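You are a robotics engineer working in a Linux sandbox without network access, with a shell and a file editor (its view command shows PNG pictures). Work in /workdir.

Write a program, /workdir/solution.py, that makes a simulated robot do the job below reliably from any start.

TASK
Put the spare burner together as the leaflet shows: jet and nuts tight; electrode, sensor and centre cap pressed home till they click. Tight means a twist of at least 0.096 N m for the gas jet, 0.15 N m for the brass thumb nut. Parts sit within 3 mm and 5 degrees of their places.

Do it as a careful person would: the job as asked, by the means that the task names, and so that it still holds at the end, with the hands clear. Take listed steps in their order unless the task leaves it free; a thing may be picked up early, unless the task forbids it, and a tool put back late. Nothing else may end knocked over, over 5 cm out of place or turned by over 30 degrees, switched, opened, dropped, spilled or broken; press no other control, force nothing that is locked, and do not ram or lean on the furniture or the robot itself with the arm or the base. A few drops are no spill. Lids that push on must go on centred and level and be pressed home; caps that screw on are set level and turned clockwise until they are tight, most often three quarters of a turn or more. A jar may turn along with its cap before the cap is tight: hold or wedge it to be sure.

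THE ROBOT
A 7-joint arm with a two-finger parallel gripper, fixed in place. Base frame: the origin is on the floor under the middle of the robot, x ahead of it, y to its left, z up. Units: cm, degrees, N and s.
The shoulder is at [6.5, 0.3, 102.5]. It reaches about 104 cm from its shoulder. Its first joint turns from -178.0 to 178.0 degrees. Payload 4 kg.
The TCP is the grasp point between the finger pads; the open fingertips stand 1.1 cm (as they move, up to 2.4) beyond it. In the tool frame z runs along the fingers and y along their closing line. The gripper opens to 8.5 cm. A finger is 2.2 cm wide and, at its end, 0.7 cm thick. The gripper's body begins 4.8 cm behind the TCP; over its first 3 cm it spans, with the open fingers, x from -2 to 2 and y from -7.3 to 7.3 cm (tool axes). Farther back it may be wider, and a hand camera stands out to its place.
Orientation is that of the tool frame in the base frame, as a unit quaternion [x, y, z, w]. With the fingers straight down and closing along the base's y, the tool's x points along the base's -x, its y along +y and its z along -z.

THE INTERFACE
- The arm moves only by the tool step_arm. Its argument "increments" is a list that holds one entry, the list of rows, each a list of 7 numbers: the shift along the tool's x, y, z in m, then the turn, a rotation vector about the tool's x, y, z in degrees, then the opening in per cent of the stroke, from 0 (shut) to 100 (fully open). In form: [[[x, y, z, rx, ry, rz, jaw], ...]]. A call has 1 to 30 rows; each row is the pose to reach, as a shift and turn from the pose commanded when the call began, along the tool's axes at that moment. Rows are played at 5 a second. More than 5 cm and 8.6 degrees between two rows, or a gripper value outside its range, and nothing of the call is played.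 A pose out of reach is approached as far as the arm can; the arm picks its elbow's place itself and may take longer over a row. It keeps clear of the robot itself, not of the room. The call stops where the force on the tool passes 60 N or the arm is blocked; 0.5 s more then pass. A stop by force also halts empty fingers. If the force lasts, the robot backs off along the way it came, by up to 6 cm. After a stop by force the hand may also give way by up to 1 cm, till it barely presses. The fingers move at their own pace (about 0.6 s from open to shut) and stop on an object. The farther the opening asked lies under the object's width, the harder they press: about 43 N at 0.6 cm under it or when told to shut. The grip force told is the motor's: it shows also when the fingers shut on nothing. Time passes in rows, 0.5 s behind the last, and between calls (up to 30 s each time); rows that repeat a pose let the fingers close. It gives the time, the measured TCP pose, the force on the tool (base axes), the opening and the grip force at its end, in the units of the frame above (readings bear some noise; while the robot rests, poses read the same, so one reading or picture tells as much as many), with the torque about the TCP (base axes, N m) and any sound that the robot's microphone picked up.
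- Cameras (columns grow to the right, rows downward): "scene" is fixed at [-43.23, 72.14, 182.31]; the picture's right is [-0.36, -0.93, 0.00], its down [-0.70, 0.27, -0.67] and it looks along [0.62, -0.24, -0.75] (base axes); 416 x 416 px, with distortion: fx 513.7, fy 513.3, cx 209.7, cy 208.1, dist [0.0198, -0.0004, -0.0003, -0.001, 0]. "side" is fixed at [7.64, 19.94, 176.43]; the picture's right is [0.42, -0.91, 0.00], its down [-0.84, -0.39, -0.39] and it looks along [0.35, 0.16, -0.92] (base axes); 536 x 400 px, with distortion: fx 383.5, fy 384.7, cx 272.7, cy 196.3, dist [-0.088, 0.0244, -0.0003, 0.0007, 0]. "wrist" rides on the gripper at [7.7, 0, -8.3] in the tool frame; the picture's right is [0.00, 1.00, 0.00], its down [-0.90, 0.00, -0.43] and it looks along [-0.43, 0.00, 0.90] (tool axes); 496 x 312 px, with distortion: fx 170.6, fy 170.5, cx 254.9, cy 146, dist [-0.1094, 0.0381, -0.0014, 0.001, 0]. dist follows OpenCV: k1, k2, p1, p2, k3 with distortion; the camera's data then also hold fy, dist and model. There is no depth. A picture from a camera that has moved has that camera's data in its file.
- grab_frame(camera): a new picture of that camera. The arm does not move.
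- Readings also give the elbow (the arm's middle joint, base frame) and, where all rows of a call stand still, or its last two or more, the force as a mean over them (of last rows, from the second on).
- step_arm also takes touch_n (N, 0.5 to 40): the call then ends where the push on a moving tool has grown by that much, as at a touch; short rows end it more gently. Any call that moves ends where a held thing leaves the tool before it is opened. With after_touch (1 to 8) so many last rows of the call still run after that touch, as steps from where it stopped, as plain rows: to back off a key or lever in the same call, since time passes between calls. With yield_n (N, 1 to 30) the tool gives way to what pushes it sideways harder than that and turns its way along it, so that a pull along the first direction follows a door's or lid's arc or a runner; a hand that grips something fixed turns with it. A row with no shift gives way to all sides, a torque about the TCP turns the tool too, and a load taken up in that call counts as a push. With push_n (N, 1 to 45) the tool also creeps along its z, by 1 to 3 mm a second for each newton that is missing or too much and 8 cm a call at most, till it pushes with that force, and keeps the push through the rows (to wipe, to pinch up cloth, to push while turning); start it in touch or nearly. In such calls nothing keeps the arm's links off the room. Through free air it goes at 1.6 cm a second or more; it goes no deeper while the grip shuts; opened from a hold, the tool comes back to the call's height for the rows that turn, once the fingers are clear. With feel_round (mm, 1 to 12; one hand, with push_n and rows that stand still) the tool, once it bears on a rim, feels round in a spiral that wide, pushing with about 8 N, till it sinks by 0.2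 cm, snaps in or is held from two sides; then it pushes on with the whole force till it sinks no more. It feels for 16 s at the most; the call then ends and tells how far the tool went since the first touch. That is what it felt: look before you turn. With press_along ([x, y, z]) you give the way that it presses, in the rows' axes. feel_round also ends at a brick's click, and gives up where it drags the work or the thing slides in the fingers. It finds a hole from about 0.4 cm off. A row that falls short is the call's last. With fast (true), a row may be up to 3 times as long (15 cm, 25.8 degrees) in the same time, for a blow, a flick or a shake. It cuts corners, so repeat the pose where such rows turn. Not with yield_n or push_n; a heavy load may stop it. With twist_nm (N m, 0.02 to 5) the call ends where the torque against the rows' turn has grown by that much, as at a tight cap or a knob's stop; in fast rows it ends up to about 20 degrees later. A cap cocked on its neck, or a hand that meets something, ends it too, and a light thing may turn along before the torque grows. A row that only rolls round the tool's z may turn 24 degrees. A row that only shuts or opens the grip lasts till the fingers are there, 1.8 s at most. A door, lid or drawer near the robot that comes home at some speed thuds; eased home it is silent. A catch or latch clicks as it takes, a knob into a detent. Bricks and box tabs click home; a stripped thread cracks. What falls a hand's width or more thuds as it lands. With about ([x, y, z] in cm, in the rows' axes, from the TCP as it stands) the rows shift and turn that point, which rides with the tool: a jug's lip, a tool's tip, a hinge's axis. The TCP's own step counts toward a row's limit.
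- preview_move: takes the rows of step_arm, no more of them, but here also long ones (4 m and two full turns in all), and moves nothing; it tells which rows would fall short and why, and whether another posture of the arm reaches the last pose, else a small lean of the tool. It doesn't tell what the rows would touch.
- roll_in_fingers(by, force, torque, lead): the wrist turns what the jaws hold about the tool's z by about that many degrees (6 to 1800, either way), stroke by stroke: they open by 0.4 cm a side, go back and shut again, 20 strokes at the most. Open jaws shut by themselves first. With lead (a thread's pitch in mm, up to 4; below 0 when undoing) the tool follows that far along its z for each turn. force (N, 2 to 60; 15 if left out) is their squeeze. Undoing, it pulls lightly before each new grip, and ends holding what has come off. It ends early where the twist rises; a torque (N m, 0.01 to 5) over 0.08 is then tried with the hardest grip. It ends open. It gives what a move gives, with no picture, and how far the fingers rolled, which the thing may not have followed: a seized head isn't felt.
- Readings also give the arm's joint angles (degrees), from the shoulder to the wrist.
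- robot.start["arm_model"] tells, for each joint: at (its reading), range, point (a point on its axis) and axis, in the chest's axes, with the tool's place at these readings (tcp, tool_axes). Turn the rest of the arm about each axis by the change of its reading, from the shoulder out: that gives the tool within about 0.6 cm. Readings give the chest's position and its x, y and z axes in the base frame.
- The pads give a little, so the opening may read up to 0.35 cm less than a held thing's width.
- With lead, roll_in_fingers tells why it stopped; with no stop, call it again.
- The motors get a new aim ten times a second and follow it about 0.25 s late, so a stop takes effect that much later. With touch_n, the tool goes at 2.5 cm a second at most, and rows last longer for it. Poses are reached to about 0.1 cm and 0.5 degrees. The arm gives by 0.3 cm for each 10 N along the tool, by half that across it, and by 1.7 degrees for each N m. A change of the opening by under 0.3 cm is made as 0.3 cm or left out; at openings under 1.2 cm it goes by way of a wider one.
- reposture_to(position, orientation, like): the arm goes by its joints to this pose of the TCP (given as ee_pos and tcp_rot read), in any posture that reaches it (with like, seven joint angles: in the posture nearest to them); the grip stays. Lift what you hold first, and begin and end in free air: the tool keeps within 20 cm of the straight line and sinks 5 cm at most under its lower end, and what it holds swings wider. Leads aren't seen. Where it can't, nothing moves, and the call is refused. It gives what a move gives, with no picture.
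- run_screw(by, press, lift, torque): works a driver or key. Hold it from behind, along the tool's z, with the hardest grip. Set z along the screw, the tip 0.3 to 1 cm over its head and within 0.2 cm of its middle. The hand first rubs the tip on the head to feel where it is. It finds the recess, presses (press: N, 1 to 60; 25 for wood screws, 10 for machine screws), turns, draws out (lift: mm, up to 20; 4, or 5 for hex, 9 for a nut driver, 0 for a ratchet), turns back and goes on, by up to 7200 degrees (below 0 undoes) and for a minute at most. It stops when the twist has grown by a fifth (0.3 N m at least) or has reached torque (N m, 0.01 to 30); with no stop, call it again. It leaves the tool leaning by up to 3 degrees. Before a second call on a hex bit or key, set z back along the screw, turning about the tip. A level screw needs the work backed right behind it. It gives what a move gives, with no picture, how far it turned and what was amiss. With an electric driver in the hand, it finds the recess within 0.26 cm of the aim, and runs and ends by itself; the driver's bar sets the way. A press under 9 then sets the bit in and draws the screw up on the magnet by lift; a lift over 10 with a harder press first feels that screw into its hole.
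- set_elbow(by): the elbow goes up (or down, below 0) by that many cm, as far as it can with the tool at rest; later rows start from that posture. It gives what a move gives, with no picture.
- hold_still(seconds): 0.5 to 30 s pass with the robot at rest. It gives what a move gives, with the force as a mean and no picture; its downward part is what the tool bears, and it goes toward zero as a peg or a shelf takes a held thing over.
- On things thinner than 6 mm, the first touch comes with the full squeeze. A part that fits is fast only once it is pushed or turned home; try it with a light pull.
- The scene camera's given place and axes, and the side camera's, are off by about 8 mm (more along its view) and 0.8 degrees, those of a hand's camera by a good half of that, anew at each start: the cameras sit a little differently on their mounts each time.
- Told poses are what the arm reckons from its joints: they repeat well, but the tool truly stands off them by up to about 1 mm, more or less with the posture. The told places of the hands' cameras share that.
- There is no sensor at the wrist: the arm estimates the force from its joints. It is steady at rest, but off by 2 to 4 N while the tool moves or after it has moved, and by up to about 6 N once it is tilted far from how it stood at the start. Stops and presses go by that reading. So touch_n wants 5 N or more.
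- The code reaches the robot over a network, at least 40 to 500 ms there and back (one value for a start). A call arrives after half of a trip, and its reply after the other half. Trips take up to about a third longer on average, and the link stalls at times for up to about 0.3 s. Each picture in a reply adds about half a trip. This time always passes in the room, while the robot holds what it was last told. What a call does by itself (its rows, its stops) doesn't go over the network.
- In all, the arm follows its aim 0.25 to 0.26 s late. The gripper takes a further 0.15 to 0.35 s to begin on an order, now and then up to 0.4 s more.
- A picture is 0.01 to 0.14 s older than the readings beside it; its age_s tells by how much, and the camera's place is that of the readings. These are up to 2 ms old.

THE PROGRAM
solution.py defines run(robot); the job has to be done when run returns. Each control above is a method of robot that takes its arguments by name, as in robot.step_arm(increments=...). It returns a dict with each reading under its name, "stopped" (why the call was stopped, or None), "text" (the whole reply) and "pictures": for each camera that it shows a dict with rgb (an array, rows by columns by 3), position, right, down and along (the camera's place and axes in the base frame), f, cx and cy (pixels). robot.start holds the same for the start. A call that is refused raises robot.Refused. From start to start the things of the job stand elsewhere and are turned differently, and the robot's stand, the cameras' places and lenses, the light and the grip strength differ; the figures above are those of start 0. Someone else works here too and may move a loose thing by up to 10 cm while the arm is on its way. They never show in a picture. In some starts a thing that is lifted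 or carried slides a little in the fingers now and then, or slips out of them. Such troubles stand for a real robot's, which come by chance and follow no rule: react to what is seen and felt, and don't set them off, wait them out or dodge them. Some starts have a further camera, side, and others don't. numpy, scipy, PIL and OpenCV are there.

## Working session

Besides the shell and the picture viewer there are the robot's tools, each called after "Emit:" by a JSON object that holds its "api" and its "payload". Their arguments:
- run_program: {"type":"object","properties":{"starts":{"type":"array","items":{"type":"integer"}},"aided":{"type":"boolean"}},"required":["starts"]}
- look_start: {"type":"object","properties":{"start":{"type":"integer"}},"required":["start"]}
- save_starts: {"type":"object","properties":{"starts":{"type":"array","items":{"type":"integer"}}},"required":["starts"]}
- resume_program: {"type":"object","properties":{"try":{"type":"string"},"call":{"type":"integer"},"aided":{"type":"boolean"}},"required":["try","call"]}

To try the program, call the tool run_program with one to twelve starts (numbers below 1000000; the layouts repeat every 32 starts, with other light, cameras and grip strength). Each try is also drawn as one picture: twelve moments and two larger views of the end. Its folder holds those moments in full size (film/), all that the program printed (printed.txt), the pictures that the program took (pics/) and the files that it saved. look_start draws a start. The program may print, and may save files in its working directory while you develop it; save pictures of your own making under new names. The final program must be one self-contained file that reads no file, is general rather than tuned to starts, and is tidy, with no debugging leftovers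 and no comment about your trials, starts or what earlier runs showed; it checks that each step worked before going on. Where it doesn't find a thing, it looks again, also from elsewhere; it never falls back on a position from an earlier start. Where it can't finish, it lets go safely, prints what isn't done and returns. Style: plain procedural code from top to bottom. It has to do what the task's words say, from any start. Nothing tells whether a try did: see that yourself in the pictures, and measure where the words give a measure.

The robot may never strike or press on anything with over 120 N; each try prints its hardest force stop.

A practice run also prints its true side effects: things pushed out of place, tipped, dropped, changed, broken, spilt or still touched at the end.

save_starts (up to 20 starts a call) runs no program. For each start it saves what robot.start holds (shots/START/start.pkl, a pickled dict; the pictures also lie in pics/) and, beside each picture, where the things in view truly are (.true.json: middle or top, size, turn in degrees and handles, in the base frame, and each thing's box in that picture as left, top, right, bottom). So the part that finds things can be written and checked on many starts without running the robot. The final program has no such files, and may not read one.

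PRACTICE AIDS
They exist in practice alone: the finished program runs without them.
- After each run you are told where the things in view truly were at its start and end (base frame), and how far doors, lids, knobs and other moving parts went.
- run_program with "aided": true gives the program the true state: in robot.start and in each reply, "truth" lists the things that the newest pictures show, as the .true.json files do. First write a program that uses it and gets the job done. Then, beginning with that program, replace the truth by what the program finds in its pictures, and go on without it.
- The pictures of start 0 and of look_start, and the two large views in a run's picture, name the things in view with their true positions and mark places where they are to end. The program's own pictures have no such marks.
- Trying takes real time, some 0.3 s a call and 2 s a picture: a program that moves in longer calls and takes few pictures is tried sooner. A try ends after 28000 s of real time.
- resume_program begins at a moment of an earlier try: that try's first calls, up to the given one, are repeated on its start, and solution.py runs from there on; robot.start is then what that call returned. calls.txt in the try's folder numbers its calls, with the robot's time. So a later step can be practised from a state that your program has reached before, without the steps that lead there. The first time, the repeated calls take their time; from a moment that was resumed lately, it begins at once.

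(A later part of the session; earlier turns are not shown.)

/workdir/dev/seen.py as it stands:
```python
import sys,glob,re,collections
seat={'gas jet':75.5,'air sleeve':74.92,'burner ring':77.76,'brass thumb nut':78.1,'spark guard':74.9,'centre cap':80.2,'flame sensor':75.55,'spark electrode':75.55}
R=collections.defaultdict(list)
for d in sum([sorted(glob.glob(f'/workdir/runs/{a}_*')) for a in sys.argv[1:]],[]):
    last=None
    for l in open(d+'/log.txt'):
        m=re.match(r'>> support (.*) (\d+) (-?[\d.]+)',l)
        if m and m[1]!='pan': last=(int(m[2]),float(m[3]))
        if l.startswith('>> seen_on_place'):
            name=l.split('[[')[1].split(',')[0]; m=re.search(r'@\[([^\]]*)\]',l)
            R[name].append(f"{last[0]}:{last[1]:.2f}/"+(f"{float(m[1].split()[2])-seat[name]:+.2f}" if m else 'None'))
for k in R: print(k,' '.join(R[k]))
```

Emit:
{"api": "run_program", "payload": {"starts": [64,65,66,67,68,69,70,72,74,75,77,79], "aided": true}}

```text
start 64: the program ran to its end; ended at 1001 s after 510 calls; force stops 0; side effects: none; picture: runs/026_start64/film.png
truly, at the start (base frame, cm): air sleeve middle [64.0, 45.5, 75.4], turned 147.0 degrees; burner ring middle [21.4, 63.2, 75.5], turned 30.0 degrees; spark guard middle [38.5, 25.9, 77.1], turned 32.0 degrees; gas jet middle [20.0, 46.4, 74.9], turned -160.0 degrees; centre cap middle [49.1, 19.8, 74.7], turned -156.0 degrees; spark electrode middle [57.8, 38.5, 77.0], turned -9.0 degrees; flame sensor middle [63.3, 37.6, 77.1], turned -9.0 degrees; brass thumb nut middle [18.8, 40.0, 75.1], turned -175.0 degrees; brass thumb nut middle [55.9, 29.4, 75.1], turned 164.0 degrees
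truly, at the end (base frame, cm): air sleeve middle [39.7, 48.4, 76.3], turned 163.0 degrees; burner ring middle [39.6, 48.5, 79.3], turned -45.0 degrees; spark guard middle [34.3, 42.9, 78.0], turned 32.0 degrees; gas jet middle [39.7, 48.4, 76.4], turned 165.0 degrees; centre cap middle [39.6, 48.5, 80.9], turned -126.0 degrees; spark electrode middle [34.2, 42.9, 78.0], turned -9.0 degrees; flame sensor middle [45.2, 53.9, 78.1], turned -13.0 degrees; brass thumb nut middle [33.9, 54.2, 79.2], turned -166.0 degrees; brass thumb nut middle [45.5, 42.6, 79.2], turned -111.0 degrees; burner pan middle [39.7, 48.4, 76.5], turned -45.0 degrees; probe holder middle [60.5, 38.0, 75.0], turned -9.0 degrees; burner leaflet middle [43.9, 78.0, 87.3], turned -45.0 degrees

start 65: the program ran to its end; ended at 965 s after 484 calls; force stops 0; side effects: none; picture: runs/026_start65/film.png
truly, at the start (base frame, cm): air sleeve middle [29.7, 34.6, 75.4], turned -179.0 degrees; burner ring middle [25.3, 67.7, 75.5], turned 50.0 degrees; spark guard middle [44.4, 23.4, 77.1], turned 71.0 degrees; gas jet middle [61.4, 38.0, 74.9], turned 83.0 degrees; centre cap middle [39.1, 33.5, 74.7], turned 21.0 degrees; spark electrode middle [60.7, 55.6, 77.0], turned -14.0 degrees; flame sensor middle [66.1, 54.2, 77.1], turned -14.0 degrees; brass thumb nut middle [19.5, 43.6, 75.1], turned -121.0 degrees; brass thumb nut middle [17.7, 52.8, 75.1], turned -88.0 degrees; burner pan middle [39.7, 53.4, 76.5], turned -45.0 degrees
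truly, at the end (base frame, cm): air sleeve middle [39.7, 53.4, 76.3], turned -179.0 degrees; burner ring middle [39.6, 53.3, 79.3], turned -45.0 degrees; spark guard middle [34.3, 47.8, 78.0], turned 55.0 degrees; gas jet middle [39.7, 53.4, 76.4], turned 90.0 degrees; centre cap middle [39.6, 53.3, 80.9], turned 21.0 degrees; spark electrode middle [34.2, 47.8, 78.0], turned -13.0 degrees; flame sensor middle [45.2, 58.9, 78.1], turned -21.0 degrees; brass thumb nut middle [45.5, 47.6, 79.2], turned -112.0 degrees; brass thumb nut middle [33.9, 59.1, 79.2], turned -87.0 degrees; burner pan middle [39.7, 53.4, 76.5], turned -45.0 degrees; probe holder middle [63.4, 54.9, 75.0], turned -14.0 degrees; burner leaflet middle [43.9, 83.0, 87.3], turned -45.0 degrees

start 66: the program ran to its end; ended at 1836 s after 928 calls; force stops 0; side effects: none; picture: runs/026_start66/film.png
truly, at the start (base frame, cm): air sleeve middle [51.3, 16.9, 75.4], turned 20.0 degrees; burner ring middle [24.8, 53.0, 75.5], turned 50.0 degrees; spark guard middle [58.0, 23.2, 77.1], turned 82.0 degrees; gas jet middle [33.2, 19.3, 74.9], turned 171.0 degrees; centre cap middle [46.9, 10.5, 74.7], turned 0.0 degrees; spark electrode middle [58.1, 38.2, 77.0], turned -77.0 degrees; flame sensor middle [59.4, 32.8, 77.1], turned -77.0 degrees; brass thumb nut middle [44.9, 18.1, 75.1], turned -35.0 degrees; brass thumb nut middle [37.3, 13.1, 75.1], turned 147.0 degrees; burner pan middle [39.7, 38.4, 76.5], turned -45.0 degrees; probe holder middle [58.7, 35.5, 75.0], turned -77.0 degrees
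truly, at the end (base frame, cm): air sleeve middle [39.8, 38.3, 76.3], turned 20.0 degrees; burner ring middle [39.7, 38.3, 79.3], turned -45.0 degrees; spark guard middle [34.3, 32.8, 78.0], turned 83.0 degrees; gas jet middle [39.7, 38.3, 76.4], turned 166.0 degrees; centre cap middle [39.7, 38.3, 80.9], turned 14.0 degrees; spark electrode middle [34.2, 32.8, 78.0], turned -62.0 degrees; flame sensor middle [45.3, 43.8, 78.1], turned -74.0 degrees; brass thumb nut middle [45.5, 32.5, 79.2], turned 8.0 degrees; brass thumb nut middle [34.0, 44.1, 79.2], turned 158.0 degrees; burner pan middle [39.7, 38.3, 76.5], turned -45.0 degrees; probe holder middle [58.8, 35.5, 75.0], turned -76.0 degrees; burner leaflet middle [43.9, 68.0, 87.3], turned -45.0 degrees

start 67: the program ran to its end; ended at 944 s after 429 calls; force stops 0; side effects: none; picture: runs/026_start67/film.png
truly, at the start (base frame, cm): air sleeve middle [44.3, -12.1, 75.4], turned -156.0 degrees; burner ring middle [53.3, 32.1, 75.5], turned -19.0 degrees; spark guard middle [69.7, -2.6, 77.1], turned -22.0 degrees; gas jet middle [31.7, 1.8, 74.9], turned 71.0 degrees; centre cap middle [34.0, -13.5, 74.7], turned 31.0 degrees; spark electrode middle [62.4, -8.0, 77.0], turned -77.0 degrees; flame sensor middle [63.7, -13.4, 77.1], turned -77.0 degrees; brass thumb nut middle [34.5, -4.6, 75.1], turned 175.0 degrees; brass thumb nut middle [37.1, 30.4, 75.1], turned 155.0 degrees; probe holder middle [63.1, -10.7, 75.0], turned -77.0 degrees; burner pan middle [51.7, 9.7, 76.5], turned -90.0 degrees
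truly, at the end (base frame, cm): air sleeve middle [51.8, 9.5, 76.3], turned -130.0 degrees; burner ring middle [51.7, 9.7, 79.3], turned -90.0 degrees; spark guard middle [43.9, 9.6, 78.0], turned -23.0 degrees; gas jet middle [51.7, 9.6, 76.4], turned 76.0 degrees; centre cap middle [51.7, 9.7, 80.9], turned 32.0 degrees; spark electrode middle [43.9, 9.5, 78.0], turned -77.0 degrees; flame sensor middle [59.5, 9.6, 78.1], turned -61.0 degrees; brass thumb nut middle [51.7, 17.8, 79.2], turned -157.0 degrees; brass thumb nut middle [51.8, 1.4, 79.2], turned 100.0 degrees; burner pan middle [51.7, 9.6, 76.5], turned -90.0 degrees; probe holder middle [63.0, -10.7, 75.0], turned -77.0 degrees; burner leaflet middle [75.6, 27.7, 87.3], turned -90.0 degrees

start 68: the program ran to its end; ended at 1192 s after 525 calls; force stops 0; side effects: none; picture: runs/026_start68/film.png
truly, at the start (base frame, cm): air sleeve middle [56.0, 24.0, 75.4], turned -67.0 degrees; burner ring middle [24.4, 57.6, 75.5], turned 55.0 degrees; spark guard middle [50.0, 26.7, 77.1], turned -37.0 degrees; gas jet middle [40.7, 19.0, 74.9], turned -116.0 degrees; centre cap middle [48.8, 19.6, 74.7], turned 2.0 degrees; spark electrode middle [58.3, 37.9, 77.0], turned -55.0 degrees; flame sensor middle [61.5, 33.3, 77.1], turned -55.0 degrees; brass thumb nut middle [5.4, 48.1, 75.1], turned 164.0 degrees; brass thumb nut middle [30.0, 23.6, 75.1], turned -135.0 degrees
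truly, at the end (base frame, cm): air sleeve middle [39.7, 43.4, 76.3], turned -97.0 degrees; burner ring middle [39.6, 43.3, 79.3], turned -45.0 degrees; spark guard middle [34.2, 37.8, 78.0], turned -48.0 degrees; gas jet middle [39.7, 43.3, 76.4], turned -119.0 degrees; centre cap middle [39.6, 43.3, 80.9], turned 2.0 degrees; spark electrode middle [34.2, 37.8, 78.0], turned -55.0 degrees; flame sensor middle [45.2, 48.9, 78.1], turned -49.0 degrees; brass thumb nut middle [45.6, 37.6, 79.2], turned 126.0 degrees; brass thumb nut middle [33.9, 49.1, 79.2], turned -113.0 degrees; burner pan middle [39.7, 43.3, 76.5], turned -45.0 degrees; probe holder middle [59.9, 35.6, 75.0], turned -55.0 degrees; burner leaflet middle [43.9, 73.0, 87.3], turned -45.0 degrees

start 69: the program ran to its end; ended at 952 s after 452 calls; force stops 0; side effects: none; picture: runs/026_start69/film.png
truly, at the start (base frame, cm): air sleeve middle [45.2, -20.6, 75.4], turned -59.0 degrees; burner ring middle [51.1, 25.7, 75.5], turned -11.0 degrees; spark guard middle [37.4, -11.8, 77.1], turned -55.0 degrees; gas jet middle [34.7, -6.9, 74.9], turned -155.0 degrees; centre cap middle [34.1, -19.2, 74.7], turned 54.0 degrees; spark electrode middle [61.4, -17.0, 77.0], turned -61.0 degrees; flame sensor middle [64.1, -21.9, 77.1], turned -61.0 degrees; brass thumb nut middle [30.2, -3.3, 75.1], turned -88.0 degrees; brass thumb nut middle [32.3, 22.2, 75.1], turned 27.0 degrees; burner pan middle [51.7, 2.6, 76.5], turned -90.0 degrees; probe holder middle [62.7, -19.4, 75.0], turned -61.0 degrees; burner leaflet middle [75.6, 20.6, 87.3], turned -90.0 degrees
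truly, at the end (base frame, cm): air sleeve middle [51.8, 2.6, 76.3], turned -29.0 degrees; burner ring middle [51.6, 2.6, 79.3], turned -90.0 degrees; spark guard middle [43.8, 2.6, 78.0], turned -11.0 degrees; gas jet middle [51.7, 2.6, 76.4], turned 150.0 degrees; centre cap middle [51.6, 2.6, 80.9], turned 69.0 degrees; spark electrode middle [43.9, 2.6, 78.0], turned -46.0 degrees; flame sensor middle [59.5, 2.6, 78.1], turned -16.0 degrees; brass thumb nut middle [51.7, 10.8, 79.2], turned -113.0 degrees; brass thumb nut middle [51.7, -5.6, 79.2], turned -44.0 degrees; burner pan middle [51.7, 2.6, 76.5], turned -90.0 degrees; probe holder middle [62.7, -19.4, 75.0], turned -61.0 degrees; burner leaflet middle [75.6, 20.6, 87.3], turned -90.0 degrees

start 70: the program ran to its end; ended at 980 s after 493 calls; force stops 0; side effects: none; picture: runs/026_start70/film.png
truly, at the start (base frame, cm): air sleeve middle [40.0, 28.0, 75.4], turned 76.0 degrees; burner ring middle [14.7, 64.1, 75.5], turned 51.0 degrees; spark guard middle [51.3, 51.3, 77.1], turned -153.0 degrees; gas jet middle [5.3, 45.0, 74.9], turned 83.0 degrees; centre cap middle [34.4, 20.7, 74.7], turned -56.0 degrees; spark electrode middle [48.0, 41.6, 77.0], turned -63.0 degrees; flame sensor middle [50.5, 36.6, 77.1], turned -63.0 degrees; brass thumb nut middle [8.7, 40.1, 75.1], turned 165.0 degrees; brass thumb nut middle [7.3, 49.3, 75.1], turned -4.0 degrees; burner pan middle [29.7, 48.4, 76.5], turned -45.0 degrees; burner leaflet middle [33.9, 78.0, 87.3], turned -45.0 degrees; probe holder middle [49.3, 39.1, 75.0], turned -63.0 degrees
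truly, at the end (base frame, cm): air sleeve middle [29.3, 48.3, 76.3], turned 103.0 degrees; burner ring middle [29.3, 48.4, 79.3], turned -47.0 degrees; spark guard middle [23.5, 43.1, 78.0], turned -155.0 degrees; gas jet middle [29.4, 48.4, 76.4], turned 73.0 degrees; centre cap middle [29.3, 48.4, 80.9], turned -29.0 degrees; spark electrode middle [23.6, 43.1, 78.0], turned -10.0 degrees; flame sensor middle [35.1, 53.7, 78.1], turned -62.0 degrees; brass thumb nut middle [34.9, 42.3, 79.2], turned 150.0 degrees; brass thumb nut middle [23.8, 54.4, 79.2], turned -23.0 degrees; burner pan middle [29.4, 48.4, 76.5], turned -47.0 degrees; probe holder middle [49.3, 39.1, 75.0], turned -63.0 degrees; burner leaflet middle [33.9, 78.0, 87.3], turned -45.0 degrees

start 72: the program ran to its end; ended at 1349 s after 673 calls; force stops 0; side effects: none; picture: runs/026_start72/film.png
truly, at the start (base frame, cm): air sleeve middle [42.4, 27.1, 75.4], turned 127.0 degrees; burner ring middle [15.7, 65.0, 75.5], turned 47.0 degrees; spark guard middle [35.2, 18.2, 77.1], turned 121.0 degrees; gas jet middle [48.2, 26.6, 74.9], turned -117.0 degrees; centre cap middle [32.0, 28.4, 74.7], turned -144.0 degrees; spark electrode middle [47.4, 48.8, 77.0], turned -58.0 degrees; flame sensor middle [50.4, 44.0, 77.1], turned -58.0 degrees; brass thumb nut middle [24.1, 24.7, 75.1], turned -49.0 degrees; brass thumb nut middle [6.3, 46.4, 75.1], turned 18.0 degrees; burner pan middle [29.7, 48.4, 76.5], turned -45.0 degrees; probe holder middle [48.9, 46.4, 75.0], turned -58.0 degrees
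truly, at the end (base frame, cm): air sleeve middle [29.6, 48.3, 76.3], turned 127.0 degrees; burner ring middle [29.7, 48.3, 79.3], turned -45.0 degrees; spark guard middle [24.2, 42.8, 78.0], turned 121.0 degrees; gas jet middle [29.7, 48.2, 76.4], turned -165.0 degrees; centre cap middle [29.7, 48.3, 80.9], turned -113.0 degrees; flame sensor middle [35.2, 53.7, 78.1], turned -71.0 degrees; brass thumb nut middle [23.9, 54.1, 79.2], turned -68.0 degrees; brass thumb nut middle [35.4, 42.4, 79.2], turned 170.0 degrees; burner pan middle [29.7, 48.2, 76.5], turned -45.0 degrees; probe holder middle [48.8, 46.4, 75.0], turned -58.0 degrees; burner leaflet middle [33.9, 78.0, 87.3], turned -45.0 degrees

start 74: the program ran to its end; ended at 930 s after 440 calls; force stops 0; side effects: none; picture: runs/026_start74/film.png
truly, at the start (base frame, cm): air sleeve middle [49.0, 26.8, 75.4], turned 175.0 degrees; burner ring middle [25.8, 69.7, 75.5], turned 44.0 degrees; spark guard middle [61.7, 55.8, 77.1], turned 139.0 degrees; gas jet middle [21.1, 40.5, 74.9], turned -140.0 degrees; centre cap middle [40.2, 28.3, 74.7], turned 17.0 degrees; spark electrode middle [57.9, 46.7, 77.0], turned -41.0 degrees; flame sensor middle [62.1, 43.0, 77.1], turned -41.0 degrees; brass thumb nut middle [12.0, 51.6, 75.1], turned 63.0 degrees; brass thumb nut middle [21.7, 49.7, 75.1], turned -72.0 degrees; burner pan middle [39.7, 53.4, 76.5], turned -45.0 degrees; probe holder middle [60.0, 44.9, 75.0], turned -41.0 degrees
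truly, at the end (base frame, cm): air sleeve middle [39.7, 53.5, 76.3], turned -169.0 degrees; burner ring middle [39.6, 53.4, 79.3], turned -45.0 degrees; spark guard middle [34.1, 47.9, 78.0], turned 139.0 degrees; gas jet middle [39.7, 53.4, 76.4], turned -134.0 degrees; centre cap middle [39.6, 53.4, 80.9], turned 33.0 degrees; spark electrode middle [34.2, 47.9, 78.0], turned -40.0 degrees; flame sensor middle [45.2, 58.9, 78.1], turned 35.0 degrees; brass thumb nut middle [45.5, 47.6, 79.2], turned 33.0 degrees; brass thumb nut middle [33.9, 59.2, 79.2], turned -66.0 degrees; burner pan middle [39.7, 53.4, 76.5], turned -45.0 degrees; probe holder middle [60.0, 44.9, 75.0], turned -41.0 degrees; burner leaflet middle [43.9, 83.0, 87.3], turned -45.0 degrees

start 75: the program ran to its end; ended at 1462 s after 716 calls; force stops 0; side effects: none; picture: runs/026_start75/film.png
truly, at the start (base frame, cm): air sleeve middle [54.2, 37.4, 75.4], turned 73.0 degrees; burner ring middle [21.7, 68.6, 75.5], turned 45.0 degrees; spark guard middle [40.7, 34.9, 77.1], turned -151.0 degrees; gas jet middle [32.7, 28.0, 74.9], turned -179.0 degrees; centre cap middle [42.2, 28.1, 74.7], turned -31.0 degrees; spark electrode middle [52.5, 49.7, 77.0], turned -58.0 degrees; flame sensor middle [55.4, 45.0, 77.1], turned -58.0 degrees; brass thumb nut middle [4.4, 64.8, 75.1], turned 41.0 degrees; brass thumb nut middle [15.0, 52.1, 75.1], turned -177.0 degrees; burner pan middle [34.7, 53.4, 76.5], turned -45.0 degrees
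truly, at the end (base frame, cm): air sleeve middle [34.8, 53.4, 76.3], turned 74.0 degrees; burner ring middle [34.9, 53.4, 79.3], turned -45.0 degrees; spark guard middle [29.4, 48.0, 78.0], turned 179.0 degrees; gas jet middle [34.8, 53.4, 76.4], turned 180.0 degrees; centre cap middle [34.9, 53.4, 80.9], turned -1.0 degrees; spark electrode middle [29.3, 47.9, 78.0], turned -43.0 degrees; flame sensor middle [40.3, 58.9, 78.1], turned 176.0 degrees; brass thumb nut middle [29.0, 59.2, 79.2], turned 8.0 degrees; brass thumb nut middle [40.6, 47.6, 79.2], turned 162.0 degrees; burner pan middle [34.8, 53.4, 76.5], turned -45.0 degrees; probe holder middle [53.9, 47.3, 75.0], turned -58.0 degrees; burner leaflet middle [38.9, 83.0, 87.3], turned -45.0 degrees

start 77: the program ran to its end; ended at 1073 s after 473 calls; force stops 0; side effects: none; picture: runs/026_start77/film.png
truly, at the start (base frame, cm): air sleeve middle [36.8, 23.0, 75.4], turned -131.0 degrees; burner ring middle [29.4, 60.2, 75.5], turned 51.0 degrees; spark guard middle [59.3, 24.8, 77.1], turned 61.0 degrees; gas jet middle [47.0, 24.3, 74.9], turned -89.0 degrees; centre cap middle [53.8, 18.0, 74.7], turned -179.0 degrees; spark electrode middle [69.2, 44.5, 77.0], turned -82.0 degrees; flame sensor middle [70.0, 38.9, 77.1], turned -82.0 degrees; brass thumb nut middle [21.5, 43.7, 75.1], turned -97.0 degrees; brass thumb nut middle [16.0, 45.9, 75.1], turned -170.0 degrees
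truly, at the end (base frame, cm): air sleeve middle [44.9, 43.3, 76.3], turned -131.0 degrees; burner ring middle [44.7, 43.3, 79.3], turned -45.0 degrees; spark guard middle [39.2, 37.9, 78.0], turned 61.0 degrees; gas jet middle [44.8, 43.3, 76.4], turned -75.0 degrees; centre cap middle [44.7, 43.3, 80.9], turned -167.0 degrees; spark electrode middle [39.3, 37.8, 78.0], turned -82.0 degrees; flame sensor middle [50.3, 48.8, 78.1], turned -64.0 degrees; brass thumb nut middle [39.0, 49.1, 79.2], turned -100.0 degrees; brass thumb nut middle [50.6, 37.5, 79.2], turned 158.0 degrees; burner pan middle [44.8, 43.3, 76.5], turned -45.0 degrees; probe holder middle [69.6, 41.7, 75.0], turned -82.0 degrees; burner leaflet middle [48.9, 73.0, 87.3], turned -45.0 degrees

start 79: the program ran to its end; ended at 1003 s after 457 calls; force stops 0; side effects: none; picture: runs/026_start79/film.png
truly, at the start (base frame, cm): air sleeve middle [63.8, 56.6, 75.4], turned -115.0 degrees; burner ring middle [21.9, 66.6, 75.5], turned 54.0 degrees; spark guard middle [55.8, 34.2, 77.1], turned -52.0 degrees; gas jet middle [14.7, 48.9, 74.9], turned -103.0 degrees; centre cap middle [46.4, 28.7, 74.7], turned 45.0 degrees; spark electrode middle [57.5, 47.6, 77.0], turned -45.0 degrees; flame sensor middle [61.5, 43.6, 77.1], turned -45.0 degrees; brass thumb nut middle [19.6, 49.6, 75.1], turned -162.0 degrees; brass thumb nut middle [36.7, 32.7, 75.1], turned 34.0 degrees; burner pan middle [39.7, 53.4, 76.5], turned -45.0 degrees
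truly, at the end (base frame, cm): air sleeve middle [39.7, 53.4, 76.3], turned -100.0 degrees; burner ring middle [39.7, 53.4, 79.3], turned -45.0 degrees; spark guard middle [34.1, 47.9, 78.0], turned -68.0 degrees; gas jet middle [39.7, 53.4, 76.4], turned -165.0 degrees; centre cap middle [39.7, 53.4, 80.9], turned 135.0 degrees; spark electrode middle [34.2, 47.9, 78.0], turned -47.0 degrees; flame sensor middle [45.2, 58.9, 78.1], turned -31.0 degrees; brass thumb nut middle [45.5, 47.6, 79.2], turned -175.0 degrees; brass thumb nut middle [33.9, 59.2, 79.2], turned 51.0 degrees; burner pan middle [39.7, 53.4, 76.5], turned -45.0 degrees; probe holder middle [59.3, 45.6, 75.0], turned -45.0 degrees; burner leaflet middle [43.9, 83.0, 87.3], turned -45.0 degrees
```

```bash
cd /workdir; python3 dev/s.py 026 | sed 's/ lean[^ ]*//g; s/carry_over! //g; s/pick_up!/PU!/g; s/ tall |jet/ |jet/'; python3 dev/seen.py 026
```

```text
026_start64 |jet S PU! S f1 |sleeve f2 |electrode f2 p1 |sensor f2 p2 |ring f2 |nut f1 |nut f1 |cap f2 p1 |guard f2 OK 1001.4
026_start65 |jet S f2 |sleeve f2 |electrode f2 p1 |sensor f4 p1 |ring f2 |nut f1 |nut f1 |cap f3 p0 |guard f2 OK 964.7
026_start66 |jet S f1 |sleeve f2 |electrode f2 p1 |sensor f2 p1 |ring SLIP S S close_on! PU! S close_on! PU! S close_on! PU! S f2 |nut PU! SLIP S rest0 SLIP rest90 noplace set_down rest0 f4 |nut S rest0 f1 |cap f2 p1 |guard f2 OK 1835.5
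026_start67 |jet S f1 |sleeve f2 |electrode f2 p1 |sensor f2 p1 |ring f2 |nut f1 |nut f1 |cap f2 p1 |guard f2 OK 944.2
026_start68 |jet S f3 |sleeve f2 |electrode f2 p1 |sensor f2 p2 |ring f2 |nut f3 |nut f1 |cap f3 p1 |guard f2 OK 1191.5
026_start69 |jet S f1 |sleeve f2 |electrode f2 p1 |sensor f2 p1 |ring f2 |nut f1 |nut f1 |cap f3 p1 |guard f2 OK 952.0
026_start70 |jet S f1 |sleeve f2 |electrode f3! PANMOVED f3 p1 |sensor f2 p1 |ring f2 |nut f1 |nut f1 |cap f2 p1 |guard f2 OK 980.4
026_start72 |jet S f3 |sleeve SLIP S rest180 f2 |electrode f2 p1 |sensor f2 p2 |ring f2 |nut SLIP rest0 f1 |nut S rest90 noplace set_down rest0 f2 |cap f2 p1 |guard f2 OK 1348.7
026_start74 |jet S f1 |sleeve f2 |electrode f2 p1 |sensor f2 p1 |ring f2 |nut f1 |nut f1 |cap f2 p1 |guard f2 OK 930.0
026_start75 |jet S PU! S f1 |sleeve f2 |electrode f2 p1 |sensor THUD S rest90 noplace set_down rest90 f4 p1 |ring f2 |nut SLIP rest0 f1 |nut S rest0 f1 |cap f2 p1 |guard f2 OK 1461.8
026_start77 |jet S f1 |sleeve f2 |electrode f3 p1 |sensor f2 p2 |ring f2 |nut f1 |nut f1 |cap f2 p1 |guard f2 OK 1073.0
026_start79 |jet S f1 |sleeve f2 |electrode f2 p1 |sensor f2 p1 |ring f2 |nut f1 |nut f1 |cap f3 p1 |guard f2 OK 1003.1
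gas jet 2:0.55/+0.10 2:0.53/+0.15 2:0.57/+0.15 1:0.44/+0.25 2:0.52/+0.00 1:0.47/+0.30 1:0.39/-0.30 1:0.42/+0.20 1:0.49/+0.15 1:0.50/+0.15 2:0.50/+0.10 1:0.41/+0.30
air sleeve 1:0.71/-0.15 1:0.61/+0.10 1:0.60/+0.00 1:0.60/+0.10 1:0.63/+0.00 1:0.58/-0.15 1:0.54/+0.10 1:0.64/+0.00 1:0.60/+0.25 1:0.60/+0.00 1:0.61/+0.05 1:0.75/-0.05
burner ring 1:0.69/+0.10 1:0.75/+0.05 1:0.73/+0.00 1:0.73/-0.10 1:0.73/-0.05 1:0.74/+0.00 1:0.71/-0.05 1:0.71/+0.00 1:0.72/+0.00 1:0.70/+0.10 1:0.73/+0.00 1:0.74/-0.10
brass thumb nut 1:0.54/-0.30 1:0.61/-0.10 1:0.51/+0.30 2:0.65/+0.00 2:0.60/+0.00 1:0.64/+0.20 1:0.48/-0.30 2:0.57/-0.10 2:0.59/-0.10 2:0.68/-0.05 1:0.54/-0.20 1:0.58/-0.05 1:0.56/-0.05 1:0.64/+0.20 2:0.61/+0.00 1:0.60/+0.20 2:0.57/+0.05 1:0.60/+0.15 2:0.57/-0.10 1:0.64/+0.05 2:0.59/+0.00 1:0.61/+0.15 1:0.54/+0.05 1:0.63/+0.05
spark guard 2:0.55/-0.20 1:0.59/-0.25 2:0.62/+0.05 1:0.67/-0.05 1:0.64/-0.10 1:0.62/-0.15 1:0.60/-0.30 1:0.65/-0.25 1:0.62/-0.15 2:0.59/-0.10 1:0.59/-0.20 1:0.66/-0.30
```

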